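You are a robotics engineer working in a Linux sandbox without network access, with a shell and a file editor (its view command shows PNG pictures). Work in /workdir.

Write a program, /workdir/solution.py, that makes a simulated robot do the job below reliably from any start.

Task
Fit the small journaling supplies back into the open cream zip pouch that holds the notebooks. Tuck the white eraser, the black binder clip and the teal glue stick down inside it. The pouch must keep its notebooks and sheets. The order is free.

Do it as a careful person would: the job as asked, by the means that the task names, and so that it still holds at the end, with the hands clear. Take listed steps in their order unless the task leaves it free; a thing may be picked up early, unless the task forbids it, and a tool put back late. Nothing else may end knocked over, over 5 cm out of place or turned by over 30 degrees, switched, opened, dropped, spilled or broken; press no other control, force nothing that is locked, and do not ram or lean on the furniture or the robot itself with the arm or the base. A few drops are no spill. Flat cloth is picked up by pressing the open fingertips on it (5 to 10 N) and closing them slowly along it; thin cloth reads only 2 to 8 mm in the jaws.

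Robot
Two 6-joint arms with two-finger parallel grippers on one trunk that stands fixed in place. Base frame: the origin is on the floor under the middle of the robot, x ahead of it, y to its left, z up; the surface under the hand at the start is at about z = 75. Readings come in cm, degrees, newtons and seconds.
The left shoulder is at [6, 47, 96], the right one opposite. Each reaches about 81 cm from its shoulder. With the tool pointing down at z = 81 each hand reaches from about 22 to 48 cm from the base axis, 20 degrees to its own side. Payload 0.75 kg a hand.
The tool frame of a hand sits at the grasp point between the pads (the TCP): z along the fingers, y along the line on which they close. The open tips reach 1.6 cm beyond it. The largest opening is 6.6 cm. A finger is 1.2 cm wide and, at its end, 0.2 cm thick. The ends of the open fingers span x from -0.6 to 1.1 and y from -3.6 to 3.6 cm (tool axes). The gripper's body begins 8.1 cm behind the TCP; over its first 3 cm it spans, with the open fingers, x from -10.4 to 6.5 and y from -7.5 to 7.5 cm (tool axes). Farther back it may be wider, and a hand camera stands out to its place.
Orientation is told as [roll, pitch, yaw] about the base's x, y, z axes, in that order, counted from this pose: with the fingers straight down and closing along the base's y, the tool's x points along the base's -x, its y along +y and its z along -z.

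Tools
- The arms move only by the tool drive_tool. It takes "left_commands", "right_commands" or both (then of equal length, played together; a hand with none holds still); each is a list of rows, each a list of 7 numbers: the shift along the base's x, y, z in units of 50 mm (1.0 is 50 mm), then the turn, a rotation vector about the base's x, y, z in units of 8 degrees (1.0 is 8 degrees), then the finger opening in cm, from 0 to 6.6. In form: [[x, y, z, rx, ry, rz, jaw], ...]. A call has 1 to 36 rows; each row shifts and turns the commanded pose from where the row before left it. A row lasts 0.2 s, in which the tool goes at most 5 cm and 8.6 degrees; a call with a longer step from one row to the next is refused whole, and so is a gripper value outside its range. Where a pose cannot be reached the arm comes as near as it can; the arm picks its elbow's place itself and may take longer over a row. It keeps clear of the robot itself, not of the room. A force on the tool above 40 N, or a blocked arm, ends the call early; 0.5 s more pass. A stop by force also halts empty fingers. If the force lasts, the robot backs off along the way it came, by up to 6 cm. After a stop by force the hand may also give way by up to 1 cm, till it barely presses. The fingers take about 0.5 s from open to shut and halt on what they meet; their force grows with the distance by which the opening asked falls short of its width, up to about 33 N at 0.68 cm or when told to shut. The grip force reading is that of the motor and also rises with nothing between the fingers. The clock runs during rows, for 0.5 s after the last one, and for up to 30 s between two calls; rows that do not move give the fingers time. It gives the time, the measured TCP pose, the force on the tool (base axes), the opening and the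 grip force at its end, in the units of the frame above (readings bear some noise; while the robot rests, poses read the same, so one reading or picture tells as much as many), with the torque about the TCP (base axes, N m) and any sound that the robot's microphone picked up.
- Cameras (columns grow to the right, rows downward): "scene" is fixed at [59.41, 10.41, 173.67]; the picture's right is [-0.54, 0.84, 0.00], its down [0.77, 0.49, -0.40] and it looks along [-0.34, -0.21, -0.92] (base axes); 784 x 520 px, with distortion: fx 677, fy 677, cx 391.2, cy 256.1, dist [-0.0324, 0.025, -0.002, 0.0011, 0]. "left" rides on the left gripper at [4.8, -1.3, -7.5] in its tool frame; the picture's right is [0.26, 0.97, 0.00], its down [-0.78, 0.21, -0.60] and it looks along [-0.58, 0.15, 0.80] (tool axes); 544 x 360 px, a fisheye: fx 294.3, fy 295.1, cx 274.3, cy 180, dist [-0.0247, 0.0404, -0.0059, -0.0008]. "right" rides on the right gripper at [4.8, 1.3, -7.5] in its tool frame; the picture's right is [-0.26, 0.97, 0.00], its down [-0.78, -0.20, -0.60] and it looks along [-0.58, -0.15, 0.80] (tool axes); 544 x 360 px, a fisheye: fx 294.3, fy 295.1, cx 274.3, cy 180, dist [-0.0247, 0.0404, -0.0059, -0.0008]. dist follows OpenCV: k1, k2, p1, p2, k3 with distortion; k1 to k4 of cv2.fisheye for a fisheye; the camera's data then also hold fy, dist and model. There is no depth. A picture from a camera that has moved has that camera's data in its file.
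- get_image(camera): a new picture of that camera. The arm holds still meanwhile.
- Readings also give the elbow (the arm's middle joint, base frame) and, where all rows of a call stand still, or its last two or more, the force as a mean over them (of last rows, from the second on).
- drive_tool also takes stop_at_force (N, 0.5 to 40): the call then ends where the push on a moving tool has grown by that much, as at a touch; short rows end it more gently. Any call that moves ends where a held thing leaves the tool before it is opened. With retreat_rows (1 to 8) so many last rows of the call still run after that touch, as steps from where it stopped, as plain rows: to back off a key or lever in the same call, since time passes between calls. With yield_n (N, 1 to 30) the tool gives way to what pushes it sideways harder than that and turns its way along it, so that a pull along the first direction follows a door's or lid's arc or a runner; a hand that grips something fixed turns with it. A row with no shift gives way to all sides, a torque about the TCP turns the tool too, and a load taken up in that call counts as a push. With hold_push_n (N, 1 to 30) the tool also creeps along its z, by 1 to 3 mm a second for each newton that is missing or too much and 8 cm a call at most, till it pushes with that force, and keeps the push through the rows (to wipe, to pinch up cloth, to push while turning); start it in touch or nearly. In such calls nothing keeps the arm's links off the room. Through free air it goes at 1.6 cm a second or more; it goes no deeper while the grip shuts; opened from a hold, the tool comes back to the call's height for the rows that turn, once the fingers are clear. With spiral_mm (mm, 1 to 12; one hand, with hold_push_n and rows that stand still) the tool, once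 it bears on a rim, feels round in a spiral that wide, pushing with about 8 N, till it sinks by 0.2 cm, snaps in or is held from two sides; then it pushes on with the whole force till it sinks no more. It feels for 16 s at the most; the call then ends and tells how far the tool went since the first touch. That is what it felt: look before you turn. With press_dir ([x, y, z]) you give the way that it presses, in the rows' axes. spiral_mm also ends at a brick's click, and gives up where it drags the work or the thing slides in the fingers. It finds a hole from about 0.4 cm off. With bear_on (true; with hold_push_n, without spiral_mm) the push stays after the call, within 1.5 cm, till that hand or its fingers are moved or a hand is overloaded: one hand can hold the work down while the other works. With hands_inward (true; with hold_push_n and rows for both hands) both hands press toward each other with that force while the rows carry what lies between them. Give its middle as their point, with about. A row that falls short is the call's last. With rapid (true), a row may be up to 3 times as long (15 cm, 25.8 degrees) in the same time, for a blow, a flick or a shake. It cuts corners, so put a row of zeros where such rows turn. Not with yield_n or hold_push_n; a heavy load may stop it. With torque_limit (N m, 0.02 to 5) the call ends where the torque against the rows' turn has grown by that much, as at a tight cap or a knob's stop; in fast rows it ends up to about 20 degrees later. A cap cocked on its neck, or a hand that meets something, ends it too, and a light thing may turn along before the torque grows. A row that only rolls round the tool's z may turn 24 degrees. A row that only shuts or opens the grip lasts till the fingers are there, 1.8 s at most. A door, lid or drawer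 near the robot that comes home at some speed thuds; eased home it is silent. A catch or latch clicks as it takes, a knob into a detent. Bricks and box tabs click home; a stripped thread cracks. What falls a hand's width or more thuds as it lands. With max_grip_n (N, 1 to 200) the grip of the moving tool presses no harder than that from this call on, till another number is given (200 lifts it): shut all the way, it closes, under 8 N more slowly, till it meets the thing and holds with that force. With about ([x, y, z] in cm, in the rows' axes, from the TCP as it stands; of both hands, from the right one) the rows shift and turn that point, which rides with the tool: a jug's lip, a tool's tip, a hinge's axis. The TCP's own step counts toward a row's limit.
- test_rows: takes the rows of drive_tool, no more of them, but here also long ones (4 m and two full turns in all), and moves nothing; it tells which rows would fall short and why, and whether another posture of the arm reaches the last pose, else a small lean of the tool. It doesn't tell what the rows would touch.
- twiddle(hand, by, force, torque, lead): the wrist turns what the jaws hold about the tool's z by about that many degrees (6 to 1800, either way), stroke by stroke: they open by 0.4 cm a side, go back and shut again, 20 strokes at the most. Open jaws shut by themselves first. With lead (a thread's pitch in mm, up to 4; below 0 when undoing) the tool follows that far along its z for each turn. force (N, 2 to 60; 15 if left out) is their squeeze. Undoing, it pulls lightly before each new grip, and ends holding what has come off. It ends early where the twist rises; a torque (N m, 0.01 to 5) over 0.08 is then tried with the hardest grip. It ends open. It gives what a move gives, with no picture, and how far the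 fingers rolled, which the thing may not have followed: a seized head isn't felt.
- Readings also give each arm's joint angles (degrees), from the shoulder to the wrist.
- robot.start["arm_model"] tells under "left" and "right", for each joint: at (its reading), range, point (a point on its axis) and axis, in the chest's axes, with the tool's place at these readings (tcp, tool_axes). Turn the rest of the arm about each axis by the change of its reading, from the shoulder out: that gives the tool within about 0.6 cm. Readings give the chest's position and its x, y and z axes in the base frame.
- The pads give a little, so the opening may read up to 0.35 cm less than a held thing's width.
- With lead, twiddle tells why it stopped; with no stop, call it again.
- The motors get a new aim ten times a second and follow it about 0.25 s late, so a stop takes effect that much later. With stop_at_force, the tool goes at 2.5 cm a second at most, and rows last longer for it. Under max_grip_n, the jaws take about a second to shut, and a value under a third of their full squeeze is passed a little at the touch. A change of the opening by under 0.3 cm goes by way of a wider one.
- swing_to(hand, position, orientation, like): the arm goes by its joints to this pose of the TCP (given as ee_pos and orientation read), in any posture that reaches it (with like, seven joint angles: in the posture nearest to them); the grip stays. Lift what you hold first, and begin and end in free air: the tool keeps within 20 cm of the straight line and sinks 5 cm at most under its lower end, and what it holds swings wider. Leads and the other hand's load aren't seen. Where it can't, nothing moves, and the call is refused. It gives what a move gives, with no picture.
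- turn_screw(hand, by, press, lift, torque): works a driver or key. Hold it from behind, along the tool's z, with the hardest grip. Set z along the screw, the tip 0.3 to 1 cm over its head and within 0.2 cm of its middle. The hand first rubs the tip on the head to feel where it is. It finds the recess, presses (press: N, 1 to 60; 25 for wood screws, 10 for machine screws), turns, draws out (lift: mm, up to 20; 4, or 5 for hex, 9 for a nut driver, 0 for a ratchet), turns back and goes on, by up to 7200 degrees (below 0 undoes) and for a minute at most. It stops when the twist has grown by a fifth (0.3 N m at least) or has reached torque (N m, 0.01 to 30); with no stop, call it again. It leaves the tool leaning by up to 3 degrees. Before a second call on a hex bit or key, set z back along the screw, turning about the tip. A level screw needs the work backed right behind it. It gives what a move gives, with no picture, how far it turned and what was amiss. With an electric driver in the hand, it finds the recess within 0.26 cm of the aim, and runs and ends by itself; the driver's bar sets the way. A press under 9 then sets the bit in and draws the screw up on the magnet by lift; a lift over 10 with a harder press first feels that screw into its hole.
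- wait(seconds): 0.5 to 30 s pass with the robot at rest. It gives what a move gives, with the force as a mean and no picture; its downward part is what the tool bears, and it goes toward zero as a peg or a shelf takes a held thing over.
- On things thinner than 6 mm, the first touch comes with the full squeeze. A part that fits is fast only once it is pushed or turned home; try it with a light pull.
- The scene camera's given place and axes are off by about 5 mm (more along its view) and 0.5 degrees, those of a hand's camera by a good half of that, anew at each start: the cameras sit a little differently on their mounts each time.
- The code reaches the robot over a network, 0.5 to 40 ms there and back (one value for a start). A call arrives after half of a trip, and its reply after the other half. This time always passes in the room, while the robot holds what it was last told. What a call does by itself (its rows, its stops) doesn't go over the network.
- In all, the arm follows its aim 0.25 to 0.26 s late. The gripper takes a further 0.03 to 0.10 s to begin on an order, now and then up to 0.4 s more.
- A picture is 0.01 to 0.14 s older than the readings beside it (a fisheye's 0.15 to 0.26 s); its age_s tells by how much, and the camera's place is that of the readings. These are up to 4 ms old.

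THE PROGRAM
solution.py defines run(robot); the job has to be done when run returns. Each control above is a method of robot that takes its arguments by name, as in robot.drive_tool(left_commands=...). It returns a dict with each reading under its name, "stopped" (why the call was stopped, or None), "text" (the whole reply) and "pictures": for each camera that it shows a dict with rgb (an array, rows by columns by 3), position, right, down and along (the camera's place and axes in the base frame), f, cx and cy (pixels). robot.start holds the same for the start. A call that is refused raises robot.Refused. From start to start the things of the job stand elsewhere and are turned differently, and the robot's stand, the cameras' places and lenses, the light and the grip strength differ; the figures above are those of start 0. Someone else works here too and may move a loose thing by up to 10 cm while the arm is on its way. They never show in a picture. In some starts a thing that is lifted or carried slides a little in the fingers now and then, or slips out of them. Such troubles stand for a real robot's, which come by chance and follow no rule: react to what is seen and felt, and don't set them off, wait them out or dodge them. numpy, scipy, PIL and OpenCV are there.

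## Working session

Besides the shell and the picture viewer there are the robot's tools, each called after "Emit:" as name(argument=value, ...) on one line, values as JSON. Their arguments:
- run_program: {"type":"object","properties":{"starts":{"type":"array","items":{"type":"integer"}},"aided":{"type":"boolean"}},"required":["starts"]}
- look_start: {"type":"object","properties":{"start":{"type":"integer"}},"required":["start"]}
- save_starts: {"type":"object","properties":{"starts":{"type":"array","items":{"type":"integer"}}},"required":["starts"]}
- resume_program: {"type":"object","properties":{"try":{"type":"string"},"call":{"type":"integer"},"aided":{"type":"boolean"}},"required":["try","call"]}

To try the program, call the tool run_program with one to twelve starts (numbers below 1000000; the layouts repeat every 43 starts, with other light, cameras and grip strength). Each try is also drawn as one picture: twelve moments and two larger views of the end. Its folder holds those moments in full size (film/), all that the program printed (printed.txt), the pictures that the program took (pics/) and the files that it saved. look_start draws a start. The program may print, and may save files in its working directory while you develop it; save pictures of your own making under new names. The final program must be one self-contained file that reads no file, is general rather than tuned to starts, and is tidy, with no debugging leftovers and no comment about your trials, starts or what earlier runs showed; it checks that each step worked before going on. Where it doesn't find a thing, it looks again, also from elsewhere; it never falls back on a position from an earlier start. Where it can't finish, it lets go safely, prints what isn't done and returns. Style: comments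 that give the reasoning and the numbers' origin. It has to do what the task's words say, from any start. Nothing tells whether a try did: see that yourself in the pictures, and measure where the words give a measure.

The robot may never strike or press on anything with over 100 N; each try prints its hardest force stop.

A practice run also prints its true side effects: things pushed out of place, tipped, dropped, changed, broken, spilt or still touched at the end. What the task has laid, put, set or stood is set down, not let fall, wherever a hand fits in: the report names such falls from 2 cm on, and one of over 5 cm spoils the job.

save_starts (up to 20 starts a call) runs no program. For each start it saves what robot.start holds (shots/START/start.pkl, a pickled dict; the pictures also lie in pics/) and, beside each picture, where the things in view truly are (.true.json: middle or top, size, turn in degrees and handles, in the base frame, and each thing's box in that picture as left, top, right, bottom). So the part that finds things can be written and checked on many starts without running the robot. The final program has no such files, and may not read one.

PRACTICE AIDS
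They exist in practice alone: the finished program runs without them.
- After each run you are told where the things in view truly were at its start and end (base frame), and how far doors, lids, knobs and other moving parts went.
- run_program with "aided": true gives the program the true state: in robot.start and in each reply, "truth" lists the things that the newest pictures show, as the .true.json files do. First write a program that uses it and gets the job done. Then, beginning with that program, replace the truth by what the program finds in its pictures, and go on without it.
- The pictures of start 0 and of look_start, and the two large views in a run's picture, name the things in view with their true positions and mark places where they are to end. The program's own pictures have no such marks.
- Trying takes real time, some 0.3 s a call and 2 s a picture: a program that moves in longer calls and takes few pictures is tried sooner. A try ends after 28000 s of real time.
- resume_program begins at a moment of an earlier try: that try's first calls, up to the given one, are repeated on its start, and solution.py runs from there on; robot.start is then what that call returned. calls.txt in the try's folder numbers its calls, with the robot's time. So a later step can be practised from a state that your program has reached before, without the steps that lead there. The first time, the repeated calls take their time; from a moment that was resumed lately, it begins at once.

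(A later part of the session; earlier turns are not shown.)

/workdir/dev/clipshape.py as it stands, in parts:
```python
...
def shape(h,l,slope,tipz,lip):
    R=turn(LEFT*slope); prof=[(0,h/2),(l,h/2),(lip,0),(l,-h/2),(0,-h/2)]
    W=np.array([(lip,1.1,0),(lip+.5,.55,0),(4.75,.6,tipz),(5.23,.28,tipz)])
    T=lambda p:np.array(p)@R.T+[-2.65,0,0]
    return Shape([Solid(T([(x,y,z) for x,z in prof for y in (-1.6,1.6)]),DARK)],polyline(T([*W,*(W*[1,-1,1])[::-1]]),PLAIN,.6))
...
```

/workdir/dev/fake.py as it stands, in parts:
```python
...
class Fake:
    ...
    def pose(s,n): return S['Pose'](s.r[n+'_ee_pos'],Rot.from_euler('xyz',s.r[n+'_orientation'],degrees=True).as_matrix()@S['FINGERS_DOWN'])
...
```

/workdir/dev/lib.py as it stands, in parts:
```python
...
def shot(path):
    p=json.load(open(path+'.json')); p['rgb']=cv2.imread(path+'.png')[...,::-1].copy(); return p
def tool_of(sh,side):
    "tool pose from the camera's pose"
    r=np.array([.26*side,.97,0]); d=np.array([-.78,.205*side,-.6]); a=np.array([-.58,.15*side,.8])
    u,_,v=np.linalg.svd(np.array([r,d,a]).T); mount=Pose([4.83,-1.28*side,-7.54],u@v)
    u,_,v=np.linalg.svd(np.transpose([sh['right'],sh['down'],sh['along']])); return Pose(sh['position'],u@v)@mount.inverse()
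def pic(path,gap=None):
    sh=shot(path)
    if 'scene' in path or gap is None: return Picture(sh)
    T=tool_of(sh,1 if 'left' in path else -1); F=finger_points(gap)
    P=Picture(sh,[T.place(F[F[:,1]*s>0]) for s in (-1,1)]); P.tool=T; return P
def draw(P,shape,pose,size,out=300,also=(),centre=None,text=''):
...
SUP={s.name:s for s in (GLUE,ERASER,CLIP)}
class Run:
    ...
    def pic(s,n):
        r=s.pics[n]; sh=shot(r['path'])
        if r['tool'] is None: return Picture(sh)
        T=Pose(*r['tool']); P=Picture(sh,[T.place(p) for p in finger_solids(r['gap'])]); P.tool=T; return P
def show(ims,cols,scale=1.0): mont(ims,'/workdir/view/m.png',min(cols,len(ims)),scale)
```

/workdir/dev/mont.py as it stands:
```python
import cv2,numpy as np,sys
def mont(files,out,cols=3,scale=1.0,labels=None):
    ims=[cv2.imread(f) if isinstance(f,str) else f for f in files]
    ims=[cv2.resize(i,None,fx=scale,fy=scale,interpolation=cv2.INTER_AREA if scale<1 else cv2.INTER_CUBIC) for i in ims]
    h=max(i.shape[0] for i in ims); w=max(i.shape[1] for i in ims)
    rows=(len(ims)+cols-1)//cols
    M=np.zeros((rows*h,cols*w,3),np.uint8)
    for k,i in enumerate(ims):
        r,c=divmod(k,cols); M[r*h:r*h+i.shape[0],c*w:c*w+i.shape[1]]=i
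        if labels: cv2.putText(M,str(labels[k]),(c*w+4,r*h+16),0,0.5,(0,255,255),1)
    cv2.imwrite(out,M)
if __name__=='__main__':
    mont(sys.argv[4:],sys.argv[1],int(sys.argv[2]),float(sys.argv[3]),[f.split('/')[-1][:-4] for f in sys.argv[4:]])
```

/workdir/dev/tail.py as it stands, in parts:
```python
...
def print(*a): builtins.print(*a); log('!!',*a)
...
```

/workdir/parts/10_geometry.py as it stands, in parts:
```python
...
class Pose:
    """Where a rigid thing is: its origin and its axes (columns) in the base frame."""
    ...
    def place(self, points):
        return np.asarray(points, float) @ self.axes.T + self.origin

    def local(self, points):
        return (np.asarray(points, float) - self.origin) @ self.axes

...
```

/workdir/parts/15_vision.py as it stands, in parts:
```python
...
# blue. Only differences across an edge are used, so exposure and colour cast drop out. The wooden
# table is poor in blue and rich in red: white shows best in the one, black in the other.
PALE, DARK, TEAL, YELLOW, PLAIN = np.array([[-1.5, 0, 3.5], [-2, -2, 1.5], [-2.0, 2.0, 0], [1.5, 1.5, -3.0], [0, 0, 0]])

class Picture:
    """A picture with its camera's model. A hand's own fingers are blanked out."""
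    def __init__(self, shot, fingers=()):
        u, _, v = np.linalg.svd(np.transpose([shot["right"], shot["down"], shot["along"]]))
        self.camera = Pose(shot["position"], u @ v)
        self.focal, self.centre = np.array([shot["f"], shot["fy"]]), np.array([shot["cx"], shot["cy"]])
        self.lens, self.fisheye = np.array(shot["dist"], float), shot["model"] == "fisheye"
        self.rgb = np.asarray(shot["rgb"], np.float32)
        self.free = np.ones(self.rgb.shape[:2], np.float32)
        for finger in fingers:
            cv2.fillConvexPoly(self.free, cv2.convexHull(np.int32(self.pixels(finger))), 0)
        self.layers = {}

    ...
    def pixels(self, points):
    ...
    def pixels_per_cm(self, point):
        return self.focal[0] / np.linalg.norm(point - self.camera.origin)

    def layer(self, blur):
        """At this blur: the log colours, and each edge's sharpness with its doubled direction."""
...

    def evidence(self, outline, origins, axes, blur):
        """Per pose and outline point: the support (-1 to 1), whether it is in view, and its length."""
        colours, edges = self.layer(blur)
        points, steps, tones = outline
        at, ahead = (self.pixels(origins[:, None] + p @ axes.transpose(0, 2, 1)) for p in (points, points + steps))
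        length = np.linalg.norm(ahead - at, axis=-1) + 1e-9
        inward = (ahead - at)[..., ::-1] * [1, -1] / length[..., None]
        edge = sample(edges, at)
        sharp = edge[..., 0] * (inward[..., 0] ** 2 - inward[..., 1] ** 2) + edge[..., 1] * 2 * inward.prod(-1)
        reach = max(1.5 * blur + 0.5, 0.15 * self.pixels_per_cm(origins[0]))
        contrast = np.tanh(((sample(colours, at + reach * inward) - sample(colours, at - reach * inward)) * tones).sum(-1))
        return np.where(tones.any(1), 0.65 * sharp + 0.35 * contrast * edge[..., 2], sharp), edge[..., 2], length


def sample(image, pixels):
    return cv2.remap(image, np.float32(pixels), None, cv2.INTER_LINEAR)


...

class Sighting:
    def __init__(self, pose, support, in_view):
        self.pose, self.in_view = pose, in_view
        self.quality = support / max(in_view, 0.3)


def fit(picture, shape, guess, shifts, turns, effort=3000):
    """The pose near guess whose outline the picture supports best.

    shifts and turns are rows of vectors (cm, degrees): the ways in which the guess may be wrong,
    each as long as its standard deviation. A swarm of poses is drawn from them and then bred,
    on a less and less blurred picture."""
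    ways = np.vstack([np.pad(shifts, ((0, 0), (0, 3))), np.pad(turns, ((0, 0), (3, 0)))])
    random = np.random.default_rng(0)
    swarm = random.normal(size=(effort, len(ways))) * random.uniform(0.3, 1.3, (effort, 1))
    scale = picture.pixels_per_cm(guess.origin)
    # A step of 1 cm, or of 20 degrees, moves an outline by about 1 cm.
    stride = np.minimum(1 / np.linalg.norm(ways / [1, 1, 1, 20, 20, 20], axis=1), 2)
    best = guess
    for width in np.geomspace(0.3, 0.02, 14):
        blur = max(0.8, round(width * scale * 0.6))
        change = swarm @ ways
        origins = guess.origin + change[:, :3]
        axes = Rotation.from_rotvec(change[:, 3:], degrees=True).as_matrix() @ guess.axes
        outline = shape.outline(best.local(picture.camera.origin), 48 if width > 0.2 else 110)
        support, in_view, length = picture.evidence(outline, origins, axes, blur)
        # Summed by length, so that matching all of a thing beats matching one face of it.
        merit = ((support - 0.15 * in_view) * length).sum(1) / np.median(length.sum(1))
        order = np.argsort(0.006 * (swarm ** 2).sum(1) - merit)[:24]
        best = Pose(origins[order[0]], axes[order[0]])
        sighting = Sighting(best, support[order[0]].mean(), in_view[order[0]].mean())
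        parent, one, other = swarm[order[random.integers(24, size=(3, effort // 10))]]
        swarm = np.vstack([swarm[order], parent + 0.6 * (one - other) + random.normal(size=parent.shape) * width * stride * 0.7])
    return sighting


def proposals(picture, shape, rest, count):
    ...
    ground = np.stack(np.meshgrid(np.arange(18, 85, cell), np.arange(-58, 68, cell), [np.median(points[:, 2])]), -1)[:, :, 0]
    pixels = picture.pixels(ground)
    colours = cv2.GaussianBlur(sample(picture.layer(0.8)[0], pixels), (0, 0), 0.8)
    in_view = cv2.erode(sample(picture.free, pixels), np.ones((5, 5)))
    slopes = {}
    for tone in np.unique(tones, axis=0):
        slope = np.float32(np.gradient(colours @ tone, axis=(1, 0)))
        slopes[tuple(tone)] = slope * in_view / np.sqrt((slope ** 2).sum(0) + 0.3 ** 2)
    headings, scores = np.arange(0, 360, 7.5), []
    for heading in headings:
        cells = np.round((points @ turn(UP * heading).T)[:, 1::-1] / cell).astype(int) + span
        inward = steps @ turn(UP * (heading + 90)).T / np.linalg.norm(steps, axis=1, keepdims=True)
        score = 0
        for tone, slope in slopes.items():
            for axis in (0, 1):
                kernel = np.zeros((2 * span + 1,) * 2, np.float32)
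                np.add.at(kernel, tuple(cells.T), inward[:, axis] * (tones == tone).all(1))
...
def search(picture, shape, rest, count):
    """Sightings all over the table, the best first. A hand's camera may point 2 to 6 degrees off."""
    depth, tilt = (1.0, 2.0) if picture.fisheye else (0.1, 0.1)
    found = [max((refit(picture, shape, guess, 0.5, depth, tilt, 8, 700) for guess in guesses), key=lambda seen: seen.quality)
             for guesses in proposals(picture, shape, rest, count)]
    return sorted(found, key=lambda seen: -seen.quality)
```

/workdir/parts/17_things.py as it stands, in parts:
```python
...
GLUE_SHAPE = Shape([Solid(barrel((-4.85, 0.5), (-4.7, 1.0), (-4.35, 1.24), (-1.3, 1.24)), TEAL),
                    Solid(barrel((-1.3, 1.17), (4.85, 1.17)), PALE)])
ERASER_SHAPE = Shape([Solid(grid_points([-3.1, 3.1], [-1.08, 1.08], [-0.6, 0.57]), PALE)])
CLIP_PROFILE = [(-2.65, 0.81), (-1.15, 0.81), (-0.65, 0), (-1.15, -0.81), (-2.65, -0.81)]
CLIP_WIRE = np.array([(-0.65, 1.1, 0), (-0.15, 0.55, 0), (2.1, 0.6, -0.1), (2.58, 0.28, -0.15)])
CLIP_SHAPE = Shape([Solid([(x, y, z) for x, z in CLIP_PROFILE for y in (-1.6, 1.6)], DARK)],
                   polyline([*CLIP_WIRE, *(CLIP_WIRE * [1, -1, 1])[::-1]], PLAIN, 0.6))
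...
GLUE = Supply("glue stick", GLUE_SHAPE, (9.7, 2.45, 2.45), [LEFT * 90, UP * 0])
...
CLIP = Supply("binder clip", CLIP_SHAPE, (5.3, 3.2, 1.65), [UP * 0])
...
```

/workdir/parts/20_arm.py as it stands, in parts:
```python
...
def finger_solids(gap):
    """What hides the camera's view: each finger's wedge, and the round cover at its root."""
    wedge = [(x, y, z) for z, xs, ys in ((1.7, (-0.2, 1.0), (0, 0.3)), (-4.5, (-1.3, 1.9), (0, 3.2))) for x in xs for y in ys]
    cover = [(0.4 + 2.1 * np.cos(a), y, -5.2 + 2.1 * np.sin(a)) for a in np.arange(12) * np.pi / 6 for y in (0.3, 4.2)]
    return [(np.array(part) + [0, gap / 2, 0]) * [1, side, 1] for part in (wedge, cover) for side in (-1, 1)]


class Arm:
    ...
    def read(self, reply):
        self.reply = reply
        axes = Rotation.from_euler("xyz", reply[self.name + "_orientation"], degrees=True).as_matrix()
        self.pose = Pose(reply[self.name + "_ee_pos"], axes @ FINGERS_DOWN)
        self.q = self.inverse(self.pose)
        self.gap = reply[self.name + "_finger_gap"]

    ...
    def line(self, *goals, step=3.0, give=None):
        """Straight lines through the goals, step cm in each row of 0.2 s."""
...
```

View /workdir/view/m.png

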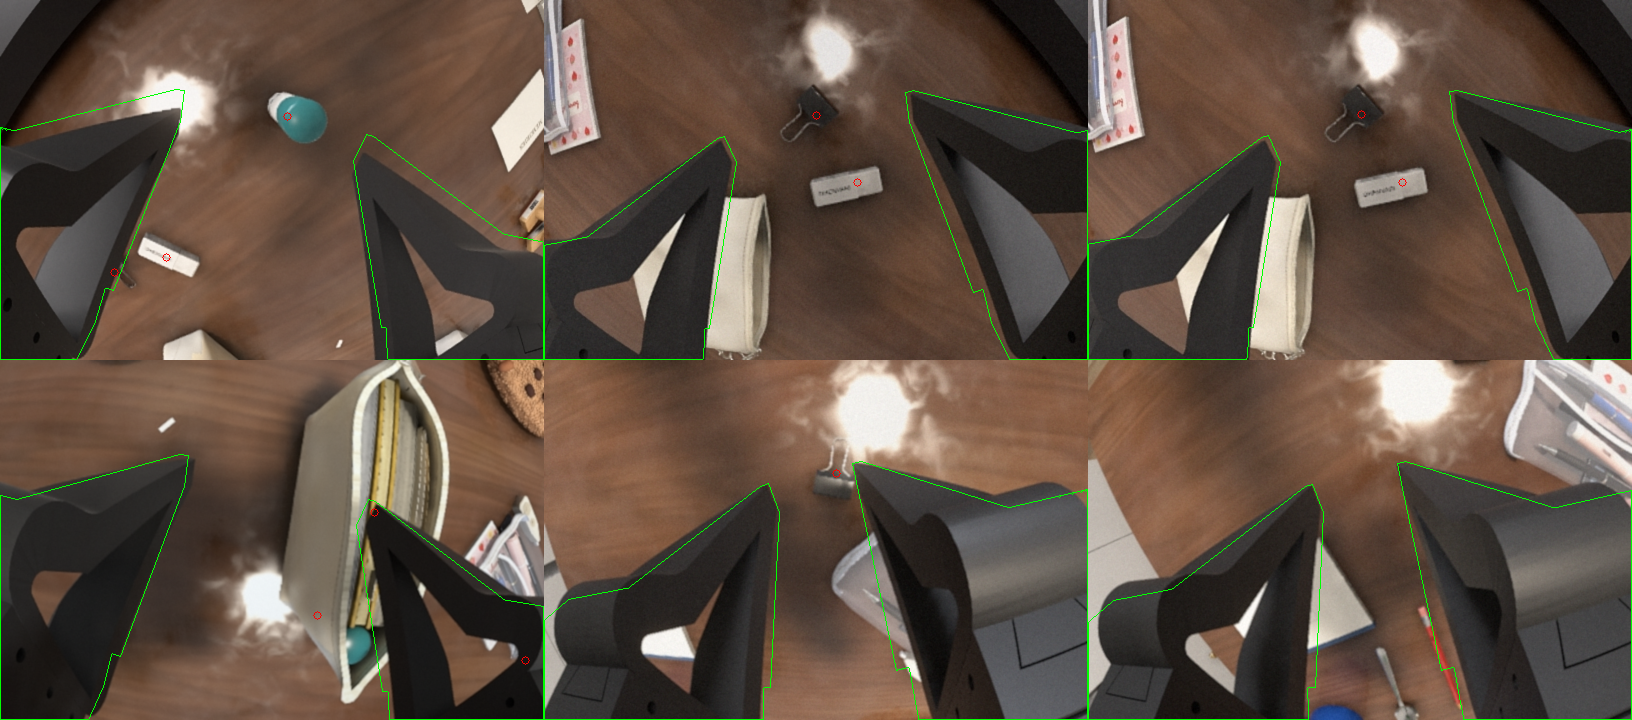

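```bash
cd /workdir && python - <<'E'
exec(open('/workdir/dev/lib.py').read())
a=Run('019_start0'); b=Run('019_start3')
ims=[]
L=[a.pic('277_right'),b.pic('194_right'),b.pic('079_right'),a.pic('003_scene'),b.pic('072_scene')]+[Picture(shot(glob.glob(f'shots/{s}/pics/*scene.png')[0][:-4])) for s in (7,12,22,31)]
for P in L:
    c=P.layer(1.2)[0]; w=c[...,0]-c[...,2]
    if not P.fisheye: w=w[140:500,60:604]
    print(np.percentile(w,[5,25,50,75,95]).round(2))
    ims.append(cv2.cvtColor(np.uint8(np.clip((w+.2)/.9*255,0,255)),cv2.COLOR_GRAY2BGR))
show(ims,3)
E
```

```text
[0.02 0.13 0.39 0.48 0.57]
[-0.04  0.09  0.32  0.51  0.59]
[-0.    0.1   0.4   0.51  0.6 ]
[0.02 0.17 0.42 0.5  0.58]
[0.07 0.11 0.45 0.54 0.59]
[-0.    0.03  0.08  0.41  0.49]
[-0.03  0.05  0.34  0.43  0.51]
[0.05 0.1  0.51 0.61 0.68]
[-0.    0.14  0.41  0.51  0.64]
```

View /workdir/view/m.png

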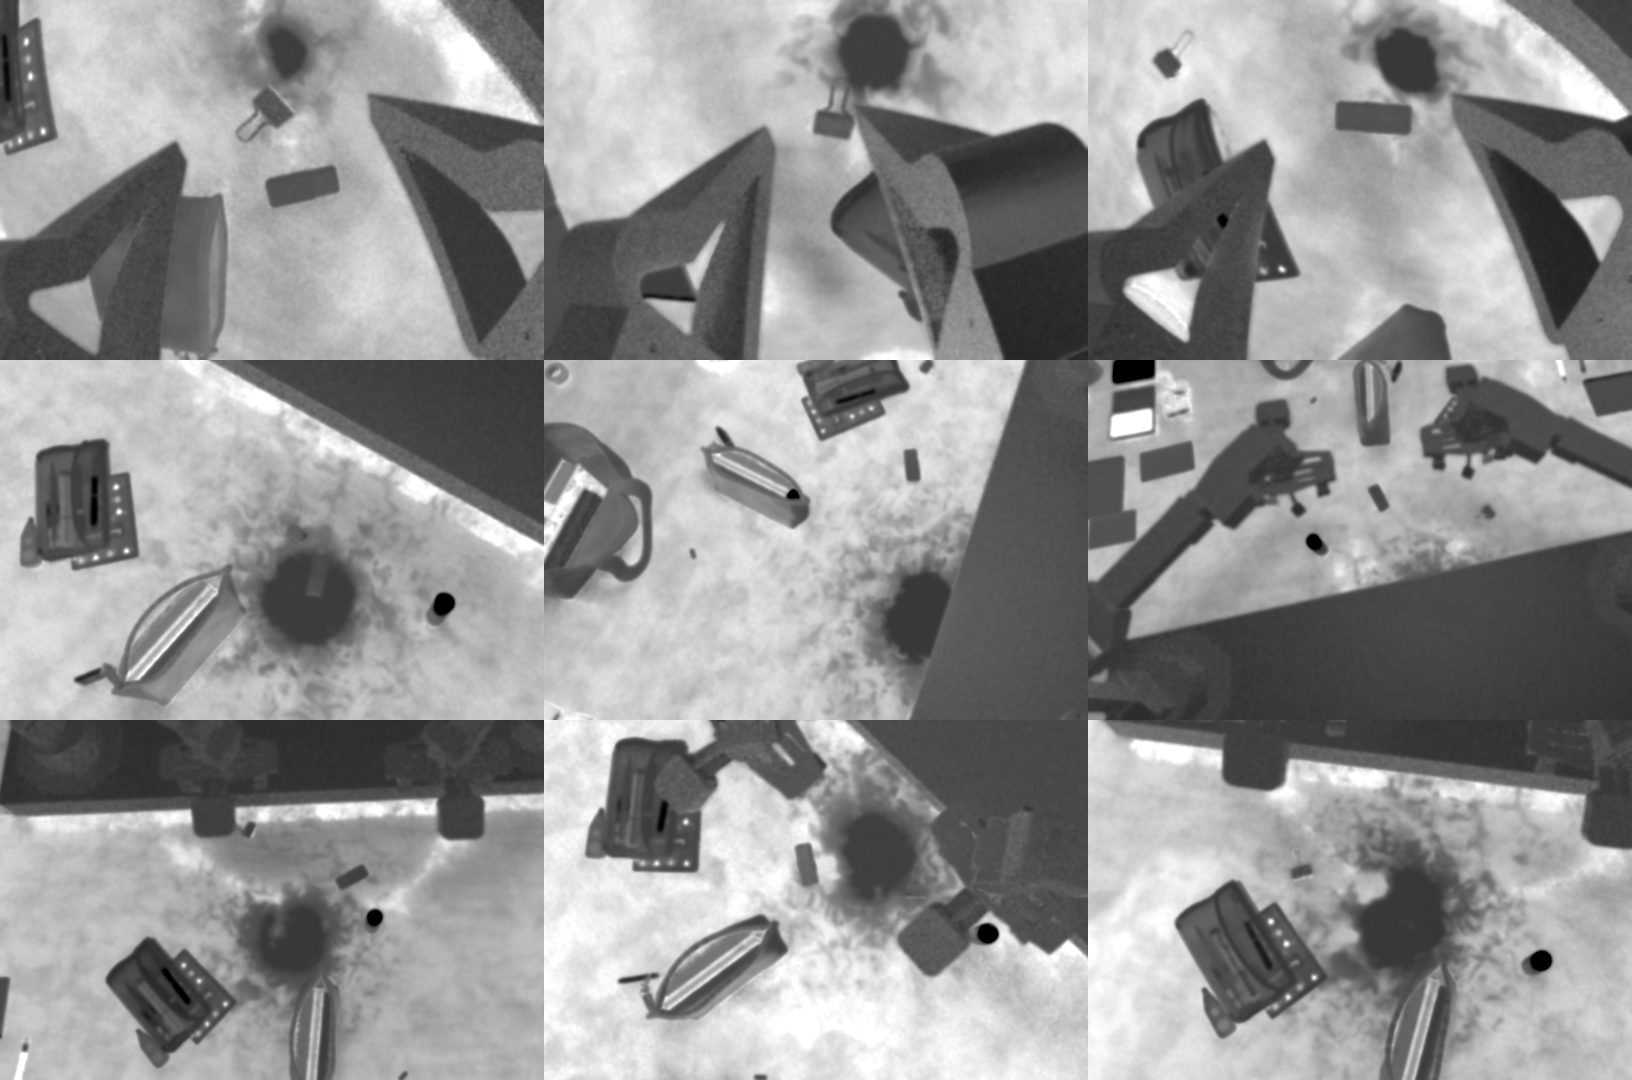

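```bash
cd /workdir && cat dev/rim3d.py | head -50; python - <<'E'
exec(open('/workdir/dev/lib.py').read())
b=Run('019_start3')
for n,t in b.pics['160_right']['truth'].items():
    if any(k in n for k in ('pouch','yellow','kraft','eraser','glue','zip')): print(t)
print(list(b.pics['160_right']['truth']))
E
```

```text
import sys; sys.path.insert(0,'dev')
from cam import *; from mont import mont
from scipy.interpolate import CubicSpline
from scipy.optimize import least_squares, minimize
from scipy.ndimage import map_coordinates
np.set_printoptions(precision=2,suppress=True,linewidth=200)
Lw=np.array([(-10.6,0.5),(-9,1.1),(-7,2.2),(-5,2.8),(-2.5,3.05),(0,3.15),(2.5,3.35),(4.5,3.45),(6,3.0),(7.3,2.0),(8.7,0.6)])
Rw=np.array([(-10.6,0.4),(-9,-0.4),(-7,-1.8),(-5,-2.8),(-2.5,-3.4),(0,-3.55),(2.5,-3.4),(4.5,-2.8),(6,-2.0),(7.3,-1.0),(8.7,0.2)])
us=np.linspace(-9.5,8,36)
# per picture: rim ridge points and the yellow book's centre line, on rectified pictures
obs=[]
for s in range(60):
    c=load(f'shots/{s}/pics/000_scene'); T=truths(s); o,u,v=pframe(T['canvas zip pouch'])
    res=0.05; im=ortho(c,o,u,v,87.8,(-14,14),(-8,8),res).astype(np.float32); g=cv2.GaussianBlur(im.mean(2),(0,0),1.5)
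    ridge=g-cv2.GaussianBlur(g,(0,0),7)
    pts=np.vstack([np.c_[us,CubicSpline(w[:,0],w[:,1])(us)] for w in (Lw,Rw)])
    def samp(I,p): return map_coordinates(I,[(8-p[...,1])/res,(p[...,0]+14)/res],order=1)
    best=max((samp(ridge,pts+[a,b]).mean(),a,b) for a in np.arange(-2,2,.1) for b in np.arange(-2,2,.1))
    if best[0]<22 or (im.sum(2)==0)[80:240,40:520].any(): continue
    sh=np.array(best[1:]); dv=np.arange(-.5,.51,.02)
    prof=samp(ridge,(pts+sh)[:,None]+np.c_[0*dv,dv][None]); k=prof.argmax(1); ok=prof.max(1)>15
    P=pts+sh+np.c_[0*k,dv[k]]
    yel=cv2.GaussianBlur((im[...,2]+im[...,1])/2-im[...,0],(0,0),1); cl=c.c-o; cl=np.array([cl@u,cl@v,cl[2]])
    vv=np.arange(-2,2,.02)+sh[1]; uu=np.arange(-3,5,.1)+sh[0]
    y=samp(yel,np.stack(np.meshgrid(uu,vv),-1)).mean(1); d=np.gradient(y)
    lo,hi=vv[d.argmax()],vv[d.argmin()]
    obs.append((s,cl,P,ok,sh,lo,hi)); print(s,cl,sh,round(best[0]),round(lo-sh[1],2),round(hi-sh[1],2))
pickle.dump(obs,open('dev/rimobs.pkl','wb'))
def proj(cl,P): return cl[:2]+(P[:,:2]-cl[:2])*((cl[2]-87.8)/(cl[2]-P[:,2]))[:,None]
n=len(Lw); m=len(obs)
def res(x):
    out=[]; V=x[:2*n].reshape(2,n); Zs=x[2*n:4*n].reshape(2,n); S=x[4*n:].reshape(m,2); ud=np.linspace(-10.6,8.7,120)
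    for (s,cl,P,ok,sh,lo,hi),t in zip(obs,S):
        for w in range(2):
            Q=proj(cl,np.c_[ud,CubicSpline(Lw[:,0],V[w])(ud),CubicSpline(Lw[:,0],Zs[w])(ud)])+t
            p=P[36*w:36*w+36]; out.append((np.interp(p[:,0],Q[:,0],Q[:,1])-p[:,1])*ok[36*w:36*w+36])
        e=proj(cl,np.array([[1,-0.55,86.5],[1,0.75,86.5]]))+t
        out.append([3*(e[0,1]-lo if cl[1]>0 else e[1,1]-hi)]); out.append(t*.05)
    out.append(np.diff(Zs,2).ravel()*.3)
    return np.concatenate(out)
x=least_squares(res,np.r_[Lw[:,1],Rw[:,1],np.full(2*n,87.8),np.concatenate([o[4] for o in obs])],loss='soft_l1',f_scale=.08).x
print('u',Lw[:,0]);print(x[:4*n].reshape(4,n)); print(np.median(np.abs(res(x))), x[4*n:].reshape(m,2).mean(0))
{'name': 'glue stick', 'centre': [48.9, -4.2, 80.8], 'size': [2.5, 2.4, 9.7], 'yaw': 99.0, 'tilt': 1, 'foot_top_z': [75.9, 85.7]}
{'name': 'canvas zip pouch', 'centre': [57.0, -5.5, 80.6], 'corners': [[66.0, -3.5, 75.1], [46.2, -3.8, 87.1], [48.4, -7.6, 75.1], [65.2, -9.9, 75.1]], 'top_z': 87.7}
{'name': 'eraser', 'centre': [54.8, -15.3, 93.3], 'size': [6.2, 2.2, 1.2], 'yaw': -92.0, 'tilt': 92, 'foot_top_z': [90.2, 96.4]}
{'name': 'zip pull', 'centre': [65.9, -7.6, 86.9], 'handles': [[65.9, -7.7, 86.8]], 'moves': 'turns', 'axis': [0.97, -0.26, 0.04], 'pivot': [66.1, -6.5, 87.9], 'now': 25.0, 'shut_open': [0.0, 25.0]}
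{'name': 'pouch zip slider', 'centre': [66.2, -6.5, 87.5], 'size': [1.1, 0.9, 0.5], 'yaw': 171.0, 'tilt': 3, 'foot_top_z': [87.2, 87.7]}
{'name': 'kraft card', 'centre': [56.7, -8.2, 80.7], 'corners': [[61.2, -8.4, 86.3], [52.3, -7.3, 86.3], [52.2, -7.8, 75.1], [61.2, -8.9, 75.1]], 'top_z': 86.3, 'own_corners': [[52.2, -7.8, 75.1], [61.2, -8.9, 75.1], [61.2, -8.4, 86.3], [52.3, -7.3, 86.3]], 'lies_open': 0.12}
{'name': 'yellow notebook', 'centre': [57.9, -5.6, 80.8], 'size': [11.4, 15.6, 1.0], 'yaw': 81.0, 'tilt': 90, 'foot_top_z': [75.1, 86.5]}
{'name': 'yellow notebook cover', 'centre': [57.9, -5.0, 80.7], 'handles': [[57.9, -4.9, 85.7]], 'moves': 'turns', 'axis': [-0.99, 0.12, 0.0], 'pivot': [57.9, -5.0, 75.4], 'now': -0.0, 'shut_open': [0.0, 180.0]}
['glue stick', 'canvas zip pouch', 'eraser', 'binder clip', 'zip pull', 'key ring', 'pouch zip slider', 'kraft card', 'sticker sheet', 'grey notebook', 'lobster clasp', 'grey notebook cover', 'yellow notebook', 'yellow notebook cover', 'white memo book']
```

```bash
cd /workdir && python - <<'E'
import re
p='parts/15_vision.py'; s=open(p).read()
s=s.replace('''# table is poor in blue and rich in red: white shows best in the one, black in the other.
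PALE, DARK, TEAL, YELLOW, PLAIN = np.array([[-1.5, 0, 3.5], [-2, -2, 1.5], [-2.0, 2.0, 0], [1.5, 1.5, -3.0], [0, 0, 0]])''',
'''# table is richer in red than in blue by a logarithm of about 0.4, in light and in shade alike;
# white, black and steel are not, so one tone, GREY, serves for all of them.
GREY, PALE, TEAL, YELLOW, PLAIN = np.array([[-4, 0, 4], [-1.5, 0, 3.5], [-2.0, 2.0, 0], [1.5, 1.5, -3.0], [0, 0, 0]])''')
s=s.replace('''            cv2.fillConvexPoly(self.free, cv2.convexHull(np.int32(self.pixels(finger))), 0)
''','''            hull = cv2.convexHull(np.int32(self.pixels(finger)))
            cv2.fillConvexPoly(self.free, hull, 0)
            cv2.polylines(self.free, [hull], True, 0, 16)    # the camera's mount is some 3 mm off
''')
s=s.replace('''    def evidence(self, outline, origins, axes, blur):
        """Per pose and outline point: the support (-1 to 1), whether it is in view, and its length."""
''','''    def evidence(self, outline, origins, axes, blur, reach=0.15):
        """Per pose and outline point: how sharp an edge runs along it and how well the tones to both
        sides agree (each from -1 to 1), whether it is in view, and its length."""
''')
s=s.replace('''        reach = max(1.5 * blur + 0.5, 0.15 * self.pixels_per_cm(origins[0]))
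        contrast = np.tanh(((sample(colours, at + reach * inward) - sample(colours, at - reach * inward)) * tones).sum(-1))
        return np.where(tones.any(1), 0.65 * sharp + 0.35 * contrast * edge[..., 2], sharp), edge[..., 2], length
''','''        inward *= max(1.5 * blur + 0.5, reach * self.pixels_per_cm(origins[0]))
        contrast = np.tanh(((sample(colours, at + inward) - sample(colours, at - inward)) * tones).sum(-1))
        return sharp, np.where(tones.any(1), contrast * edge[..., 2], sharp), edge[..., 2], length
''')
s=s.replace('''class Sighting:
    def __init__(self, pose, support, in_view):
        self.pose, self.in_view = pose, in_view
        self.quality = support / max(in_view, 0.3)
''','''class Sighting:
    """A shape at a pose in a picture.

    quality is the mean support for its outline. Clutter often matches two or three sides of a
    thing, so relief tells how the weakest eighth of the outline stands out from what is round it."""

    def __init__(self, picture, shape, pose):
        outline = shape.outline(pose.local(picture.camera.origin), 160)
        at, blur = (pose.origin[None], pose.axes[None]), max(0.8, round(0.04 * picture.pixels_per_cm(pose.origin)))
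        sharp, contrast, in_view, _ = picture.evidence(outline, *at, blur)
        self.pose, self.in_view = pose, in_view.mean()
        self.quality = (0.65 * sharp + 0.35 * contrast).mean() / max(self.in_view, 0.3)
        contrast = picture.evidence(outline, *at, blur, 0.35)[1][outline[2].any(1) & (in_view > 0.5)]
        self.relief = np.percentile([0, *contrast], 12)
''')
s=s.replace('''        support, in_view, length = picture.evidence(outline, origins, axes, blur)
''','''        sharp, contrast, in_view, length = picture.evidence(outline, origins, axes, blur)
''')
s=s.replace("merit = ((support - 0.15 * in_view)","merit = ((0.65 * sharp + 0.35 * contrast - 0.15 * in_view)")
s=s.replace('''        sighting = Sighting(best, support[order[0]].mean(), in_view[order[0]].mean())
''','')
s=s.replace('''* width * stride * 0.7])
    return sighting''','''* width * stride * 0.7])
    return Sighting(picture, shape, best)''')
open(p,'w').write(s)
p='parts/17_things.py'; s=open(p).read()
s=s.replace("(4.85, 1.17)), PALE)","(4.85, 1.17)), GREY)").replace("[-0.6, 0.57]), PALE)","[-0.6, 0.57]), GREY)").replace("1.6)], DARK)","1.6)], GREY)")
open(p,'w').write(s)
E
cat > dev/t_ident.py <<'E'
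# python dev/t_ident.py OUT kind runs... : search all supplies in the pictures of runs (or 'shots')
exec(open('/workdir/dev/lib.py').read())
from multiprocessing import Pool
cv2.setNumThreads(1)
def items(kind,names):
    for n in names:
        if n=='shots':
            for s in range(60):
                for c in (('scene',) if kind=='scene' else ('left','right')):
                    f=f'/workdir/shots/{s}/pics/000_{c}'; T=json.load(open(f+'.true.json')); yield ('shots',f,c),{t['name']:t for t in (T if isinstance(T,list) else T['things'])}
        else:
            r=Run(n); done=set()
            tops={x['pic'] for x in r.R if x['kind']=='search'}
            for k,p in r.pics.items():
                if k in tops and (p['tool'] is None)==(kind=='scene'):
                    key=(tuple((p['tool'][0]/3).round()) if p['tool'] else 0,tuple(tuple(np.round(p['truth'][m]['centre'])) for m in SUP if m in p['truth']))
                    if key not in done: done.add(key); yield (n,k,''),p['truth']
def load(key):
    if key[0]!='shots': return Run(key[0]).pic(key[1])
    sh=shot(key[1])
    if key[2]=='scene': return Picture(sh)
    T=tool_of(sh,1 if key[2]=='left' else -1); return Picture(sh,[T.place(p) for p in finger_solids(6.6)])
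def work(a):
    key,T=a; P=load(key); out=[]
    for n,sup in SUP.items():
        for rank,rest in enumerate(sup.rests):
            for x in search(P,sup.shape,rest,6-3*rank):
                t=T.get(n); d=np.linalg.norm((x.pose.origin-t['centre'])[:2]) if t else 99
                out.append(dict(key=key,name=n,rank=rank,pose=(x.pose.origin,x.pose.axes),q=x.quality,r=x.relief,v=x.in_view,d=d,t=t,range=np.linalg.norm(x.pose.origin-P.camera.origin)))
    return out
if __name__=='__main__':
    L=list(items(sys.argv[2],sys.argv[3:])); print(len(L))
    with Pool(2) as p: R=sum(p.map(work,L),[])
    pickle.dump(R,open(sys.argv[1],'wb'))
E
head -c 300 shots/0/pics/000_left.true.json; export OMP_NUM_THREADS=1; time python dev/t_ident.py /tmp/h.pkl hand 019_start0 019_start3
```

```text
{"time_s": 0.0, "things": [{"name": "glue stick", "centre": [35.1, 12.5, 79.8], "size": [2.5, 2.4, 9.7], "yaw": 152.0, "tilt": 0, "foot_top_z": [75.0, 84.7], "box": [303, 77, 332, 126]}, {"name": "canvas zip pouch", "centre": [57.1, -15.5, 80.8], "corners": [[65.9, -13.5, 75.0], [49.2, -11.3, 75.0],106
real	4m7.948s
user	7m44.710s
sys	0m1.476s
```

```bash
cd /workdir && cat > dev/t_identplot.py <<'E'
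exec(open('/workdir/dev/lib.py').read())
R=sum((pickle.load(open(f,'rb')) for f in sys.argv[1:]),[])
ims=[]
for n,rank in (('glue stick',0),('glue stick',1),('eraser',0),('eraser',1),('binder clip',0)):
    im=np.full((420,300,3),255,np.uint8)
    for k in range(-4,11,2): cv2.line(im,(0,int(300-k*28)),(300,int(300-k*28)),(220,)*3); cv2.putText(im,str(k/10),(0,int(300-k*28)),0,.35,(0,0,0))
    for k in range(0,10,2): cv2.line(im,(k*33,0),(k*33,420),(220,)*3); cv2.putText(im,str(k/10),(k*33,415),0,.35,(0,0,0))
    for r in R:
        if r['name']==n and r['rank']==rank and r['v']>.85 and r['pose'][0][0]>17:
            t=r['t']; true=r['d']<4 and t['centre'][2]<80.3
            right=true and (rank==(t['tilt']>45))
            cv2.circle(im,(int(r['q']*330),int(300-max(r['r'],-.4)*280)),2,(0,160,0) if right else (255,128,0) if true else (0,0,255),-1 if r['range']<36 else 1)
    cv2.putText(im,f'{n} {rank}',(100,15),0,.5,(0,0,0)); ims.append(im)
show(ims,5)
E
python dev/t_identplot.py /tmp/h.pkl
```

```text
(no output)
```

View /workdir/view/m.png

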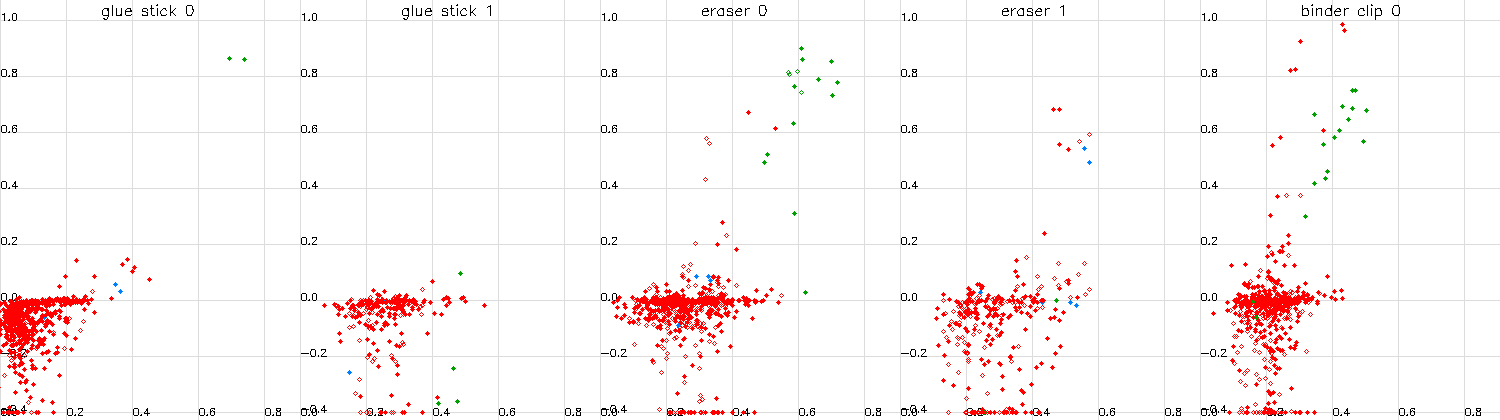

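```bash
cd /workdir && cat > dev/t_identshow.py <<'E'
exec(open('/workdir/dev/t_ident.py').read().split("if __name__")[0])
R=sum((pickle.load(open(f,'rb')) for f in sys.argv[2:]),[])
for r in R: t=r['t']; r['true']=r['d']<4 and t['centre'][2]<80.3 and (r['rank']==(t['tilt']>45))
L=[r for r in R if r['v']>.85 and r['pose'][0][0]>17 and eval(sys.argv[1])]
L.sort(key=lambda r:(r['name'],-r['r'])); print(len(L)); L=L[::max(1,-(-len(L)//32))]
show([draw(load(r['key']),SH[r['name']],Pose(*r['pose']),13,out=175,text=f"{'T' if r['true'] else 'F'}{r['name'][0]}{r['rank']} q{r['q']:.2f} r{r['r']:.2f}") for r in L],8)
E
python dev/t_identshow.py "(r['r']>.3)!=r['true']" /tmp/h.pkl
```

```text
35
```

View /workdir/view/m.png

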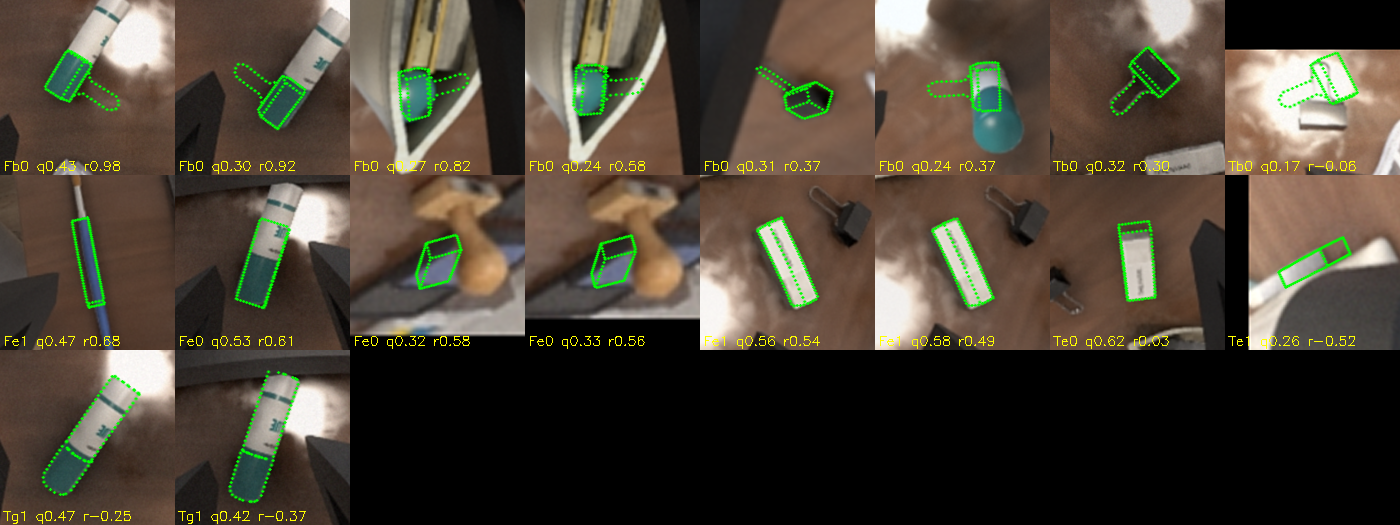

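```bash
cd /workdir && export OMP_NUM_THREADS=1; python - <<'E'
exec(open('/workdir/dev/lib.py').read())
import cProfile,pstats
cv2.setNumThreads(1)
P=Run('019_start0').pic('277_right')
pr=cProfile.Profile(); pr.enable(); r=search(P,CLIP.shape,CLIP.rests[0],6); r=search(P,GLUE.shape,GLUE.rests[0],6); pr.disable()
pstats.Stats(pr).sort_stats('cumtime').print_stats(18)
E
```

```text
         160192 function calls (159422 primitive calls) in 1.724 seconds

   Ordered by: cumulative time
   List reduced from 247 to 18 due to restriction <18>

   ncalls  tottime  percall  cumtime  percall filename:lineno(function)
        2    0.000    0.000    1.724    0.862 /workdir/parts/15_vision.py:226(search)
        2    0.018    0.009    0.890    0.445 /workdir/parts/15_vision.py:182(proposals)
   780/12    0.000    0.000    0.833    0.069 {built-in method builtins.max}
       36    0.000    0.000    0.833    0.023 /workdir/parts/15_vision.py:229(<genexpr>)
       24    0.001    0.000    0.833    0.035 /workdir/parts/15_vision.py:219(refit)
       24    0.043    0.002    0.830    0.035 /workdir/parts/15_vision.py:153(fit)
      192    0.786    0.004    0.786    0.004 {filter2D}
      384    0.077    0.000    0.628    0.002 /workdir/parts/15_vision.py:64(evidence)
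     1152    0.064    0.000    0.292    0.000 /workdir/parts/15_vision.py:69(<genexpr>)
      770    0.149    0.000    0.236    0.000 /workdir/parts/15_vision.py:33(pixels)
     6925    0.213    0.000    0.213    0.000 {method 'reduce' of 'numpy.ufunc' objects}
      362    0.027    0.000    0.113    0.000 /workdir/parts/15_vision.py:123(outline)
     1768    0.001    0.000    0.083    0.000 {method 'sum' of 'numpy.ndarray' objects}
     1156    0.004    0.000    0.070    0.000 /workdir/parts/15_vision.py:79(sample)
      386    0.010    0.000    0.069    0.000 /workdir/parts/15_vision.py:49(layer)
     1156    0.065    0.000    0.065    0.000 {remap}
```

```bash
cd /workdir && python - <<'E'
p='parts/15_vision.py'; s=open(p).read()
a=s.index("    def evidence("); b=s.index("def sample(")
s=s[:a]+'''    def probe(self, outline, origins, axes, blur, reach=0.15):
        """Per pose and outline point: how sharp an edge runs along it (-1 to 1), the tone reach cm
        inside and outside of it, whether it is in view, and its length."""
        colours, edges = self.layer(blur)
        points, steps, tones = outline
        at, ahead = (self.pixels(origins[:, None] + p @ axes.transpose(0, 2, 1)) for p in (points, points + steps))
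        length = np.linalg.norm(ahead - at, axis=-1) + 1e-9
        inward = (ahead - at)[..., ::-1] * [1, -1] / length[..., None]
        edge = sample(edges, at)
        sharp = edge[..., 0] * (inward[..., 0] ** 2 - inward[..., 1] ** 2) + edge[..., 1] * 2 * inward.prod(-1)
        inward *= max(1.5 * blur + 0.5, reach * self.pixels_per_cm(origins[0]))
        inside, outside = ((sample(colours, at + side) * tones).sum(-1) for side in (inward, -inward))
        return sharp, inside, outside, edge[..., 2], length

    def support(self, outline, origins, axes, blur):
        """Per pose and outline point: its support (-1 to 1), whether it is in view, and its length."""
        sharp, inside, outside, in_view, length = self.probe(outline, origins, axes, blur)
        return np.where(outline[2].any(1), 0.65 * sharp + 0.35 * np.tanh(inside - outside) * in_view, sharp), in_view, length


'''+s[b:]
a=s.index("class Sighting:"); b=s.index("def fit(")
s=s[:a]+'''class Sighting:
    """A shape at a pose in a picture.

    quality is the mean support for its outline. Clutter often matches two or three sides of a
    thing, so relief tells how the weakest quarter of its first solid's outline stands out."""

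    def __init__(self, picture, shape, pose):
        outline = shape.outline(pose.local(picture.camera.origin), 160)
        view = outline, pose.origin[None], pose.axes[None], max(0.8, round(0.04 * picture.pixels_per_cm(pose.origin)))
        support, in_view, _ = picture.support(*view)
        self.pose, self.in_view = pose, in_view.mean()
        self.quality, self.relief = support.mean() / max(self.in_view, 0.3), 0
        if shape.solids:
            tone = shape.solids[0].tone
            own = (outline[2] == tone).all(1) & (in_view > 0.5)
            inside, outside = (values[own] for values in picture.probe(*view, 0.35)[1:3])
            self.inside = np.median(inside) if own.any() else 0
            # Teal and blue lie beyond grey on the same scale; a colour cast shifts it by 0.4 at most.
            if own.sum() > 8 and (np.median(inside) > 0.6) == np.array_equal(tone, TEAL):
                self.relief = np.sort(np.tanh(inside - outside))[:own.sum() // 4].mean()


'''+s[b:]
s=s.replace("sharp, contrast, in_view, length = picture.evidence(outline, origins, axes, blur)","support, in_view, length = picture.support(outline, origins, axes, blur)")
s=s.replace("merit = ((0.65 * sharp + 0.35 * contrast - 0.15 * in_view)","merit = ((support - 0.15 * in_view)")
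s=s.replace("np.arange(0, 360, 7.5), []","np.arange(0, 360, 10), []")
s=s.replace("key=lambda seen: seen.quality)\n             for guesses","key=lambda seen: seen.quality)\n             for guesses")
open(p,'w').write(s)
E
sed -i "s/q=x.quality,r=x.relief,/q=x.quality,r=x.relief,ins=x.inside,/; s/for x in search(P,sup.shape,rest,6-3\*rank)/for x in search(P,sup.shape,rest,4-2*rank)/" dev/t_ident.py
export OMP_NUM_THREADS=1; time python dev/t_ident.py /tmp/s.pkl scene shots 019_start0 019_start3;  time python dev/t_ident.py /tmp/h.pkl hand shots 019_start0 019_start3; python dev/t_identplot.py /tmp/s.pkl; cp view/m.png view/a.png; python dev/t_identplot.py /tmp/h.pkl; python dev/mont.py view/m.png 1 1 view/a.png view/m.png
```

```text
69
226
real	1m45.240s
user	3m19.277s
sys	0m0.983s

real	5m49.654s
user	11m15.511s
sys	0m1.752s
```

View /workdir/view/m.png

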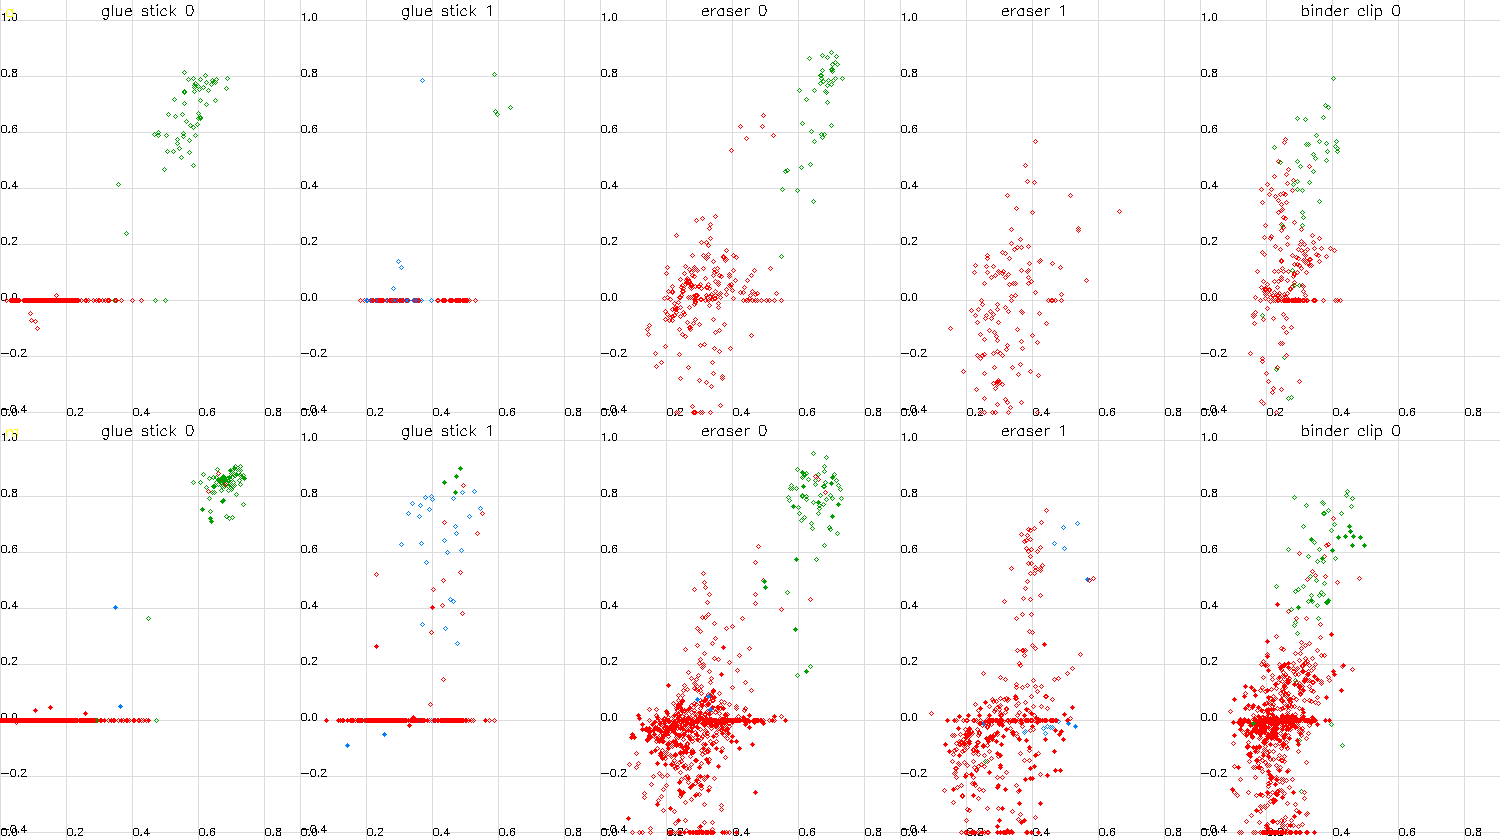

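```bash
cd /workdir && export OMP_NUM_THREADS=1; python dev/t_identshow.py "r['name']!='glue stick' and not r['true'] and r['q']+.5*r['r']>(.66 if r['name']=='eraser' else .47)" /tmp/s.pkl /tmp/h.pkl; python - <<'E'
import pickle,numpy as np,json
for f in ('/tmp/s.pkl','/tmp/h.pkl'):
    R=pickle.load(open(f,'rb'))
    for n in ('glue stick','eraser','binder clip'):
        T=[r for r in R if r['name']==n and r['d']<4 and r['rank']==0 and r['v']>.85 and r['r']>.3]
        print(f,n,'inside',np.percentile([r['ins'] for r in T],[0,5,50,95,100]).round(2))
        keys={r['key'] for r in R if r['name']==n and r['t'] and r['key'][0]=='shots'}; rk=[]
        for k in keys:
            L=sorted([r for r in R if r['key']==k and r['name']==n and r['rank']==0 and r['pose'][0][0]>17],key=lambda r:-(r['q']+.5*r['r'])*r['v'])
            rk.append(next((i for i,r in enumerate(L) if r['d']<4),9))
        print('   ranks',np.bincount(rk))
E
```

```text
90
/tmp/s.pkl glue stick inside [0.66 0.72 0.95 1.12 1.15]
   ranks [60]
/tmp/s.pkl eraser inside [-0.62 -0.55 -0.25  0.01  0.19]
   ranks [41  0  0  0  0  0  0  0  0 19]
/tmp/s.pkl binder clip inside [-1.07 -0.95 -0.56 -0.13 -0.08]
   ranks [29  3  2  4  0  0  0  0  0 22]
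/tmp/h.pkl glue stick inside [0.82 0.95 1.13 1.31 1.39]
   ranks [75  1  0  0  0  0  0  0  0 44]
/tmp/h.pkl eraser inside [-0.82 -0.61 -0.31 -0.    0.22]
   ranks [59  0  0  0  0  0  0  0  0 61]
/tmp/h.pkl binder clip inside [-1.14 -0.93 -0.5  -0.19 -0.08]
   ranks [43  3  1  0  0  0  0  0  0 73]
```

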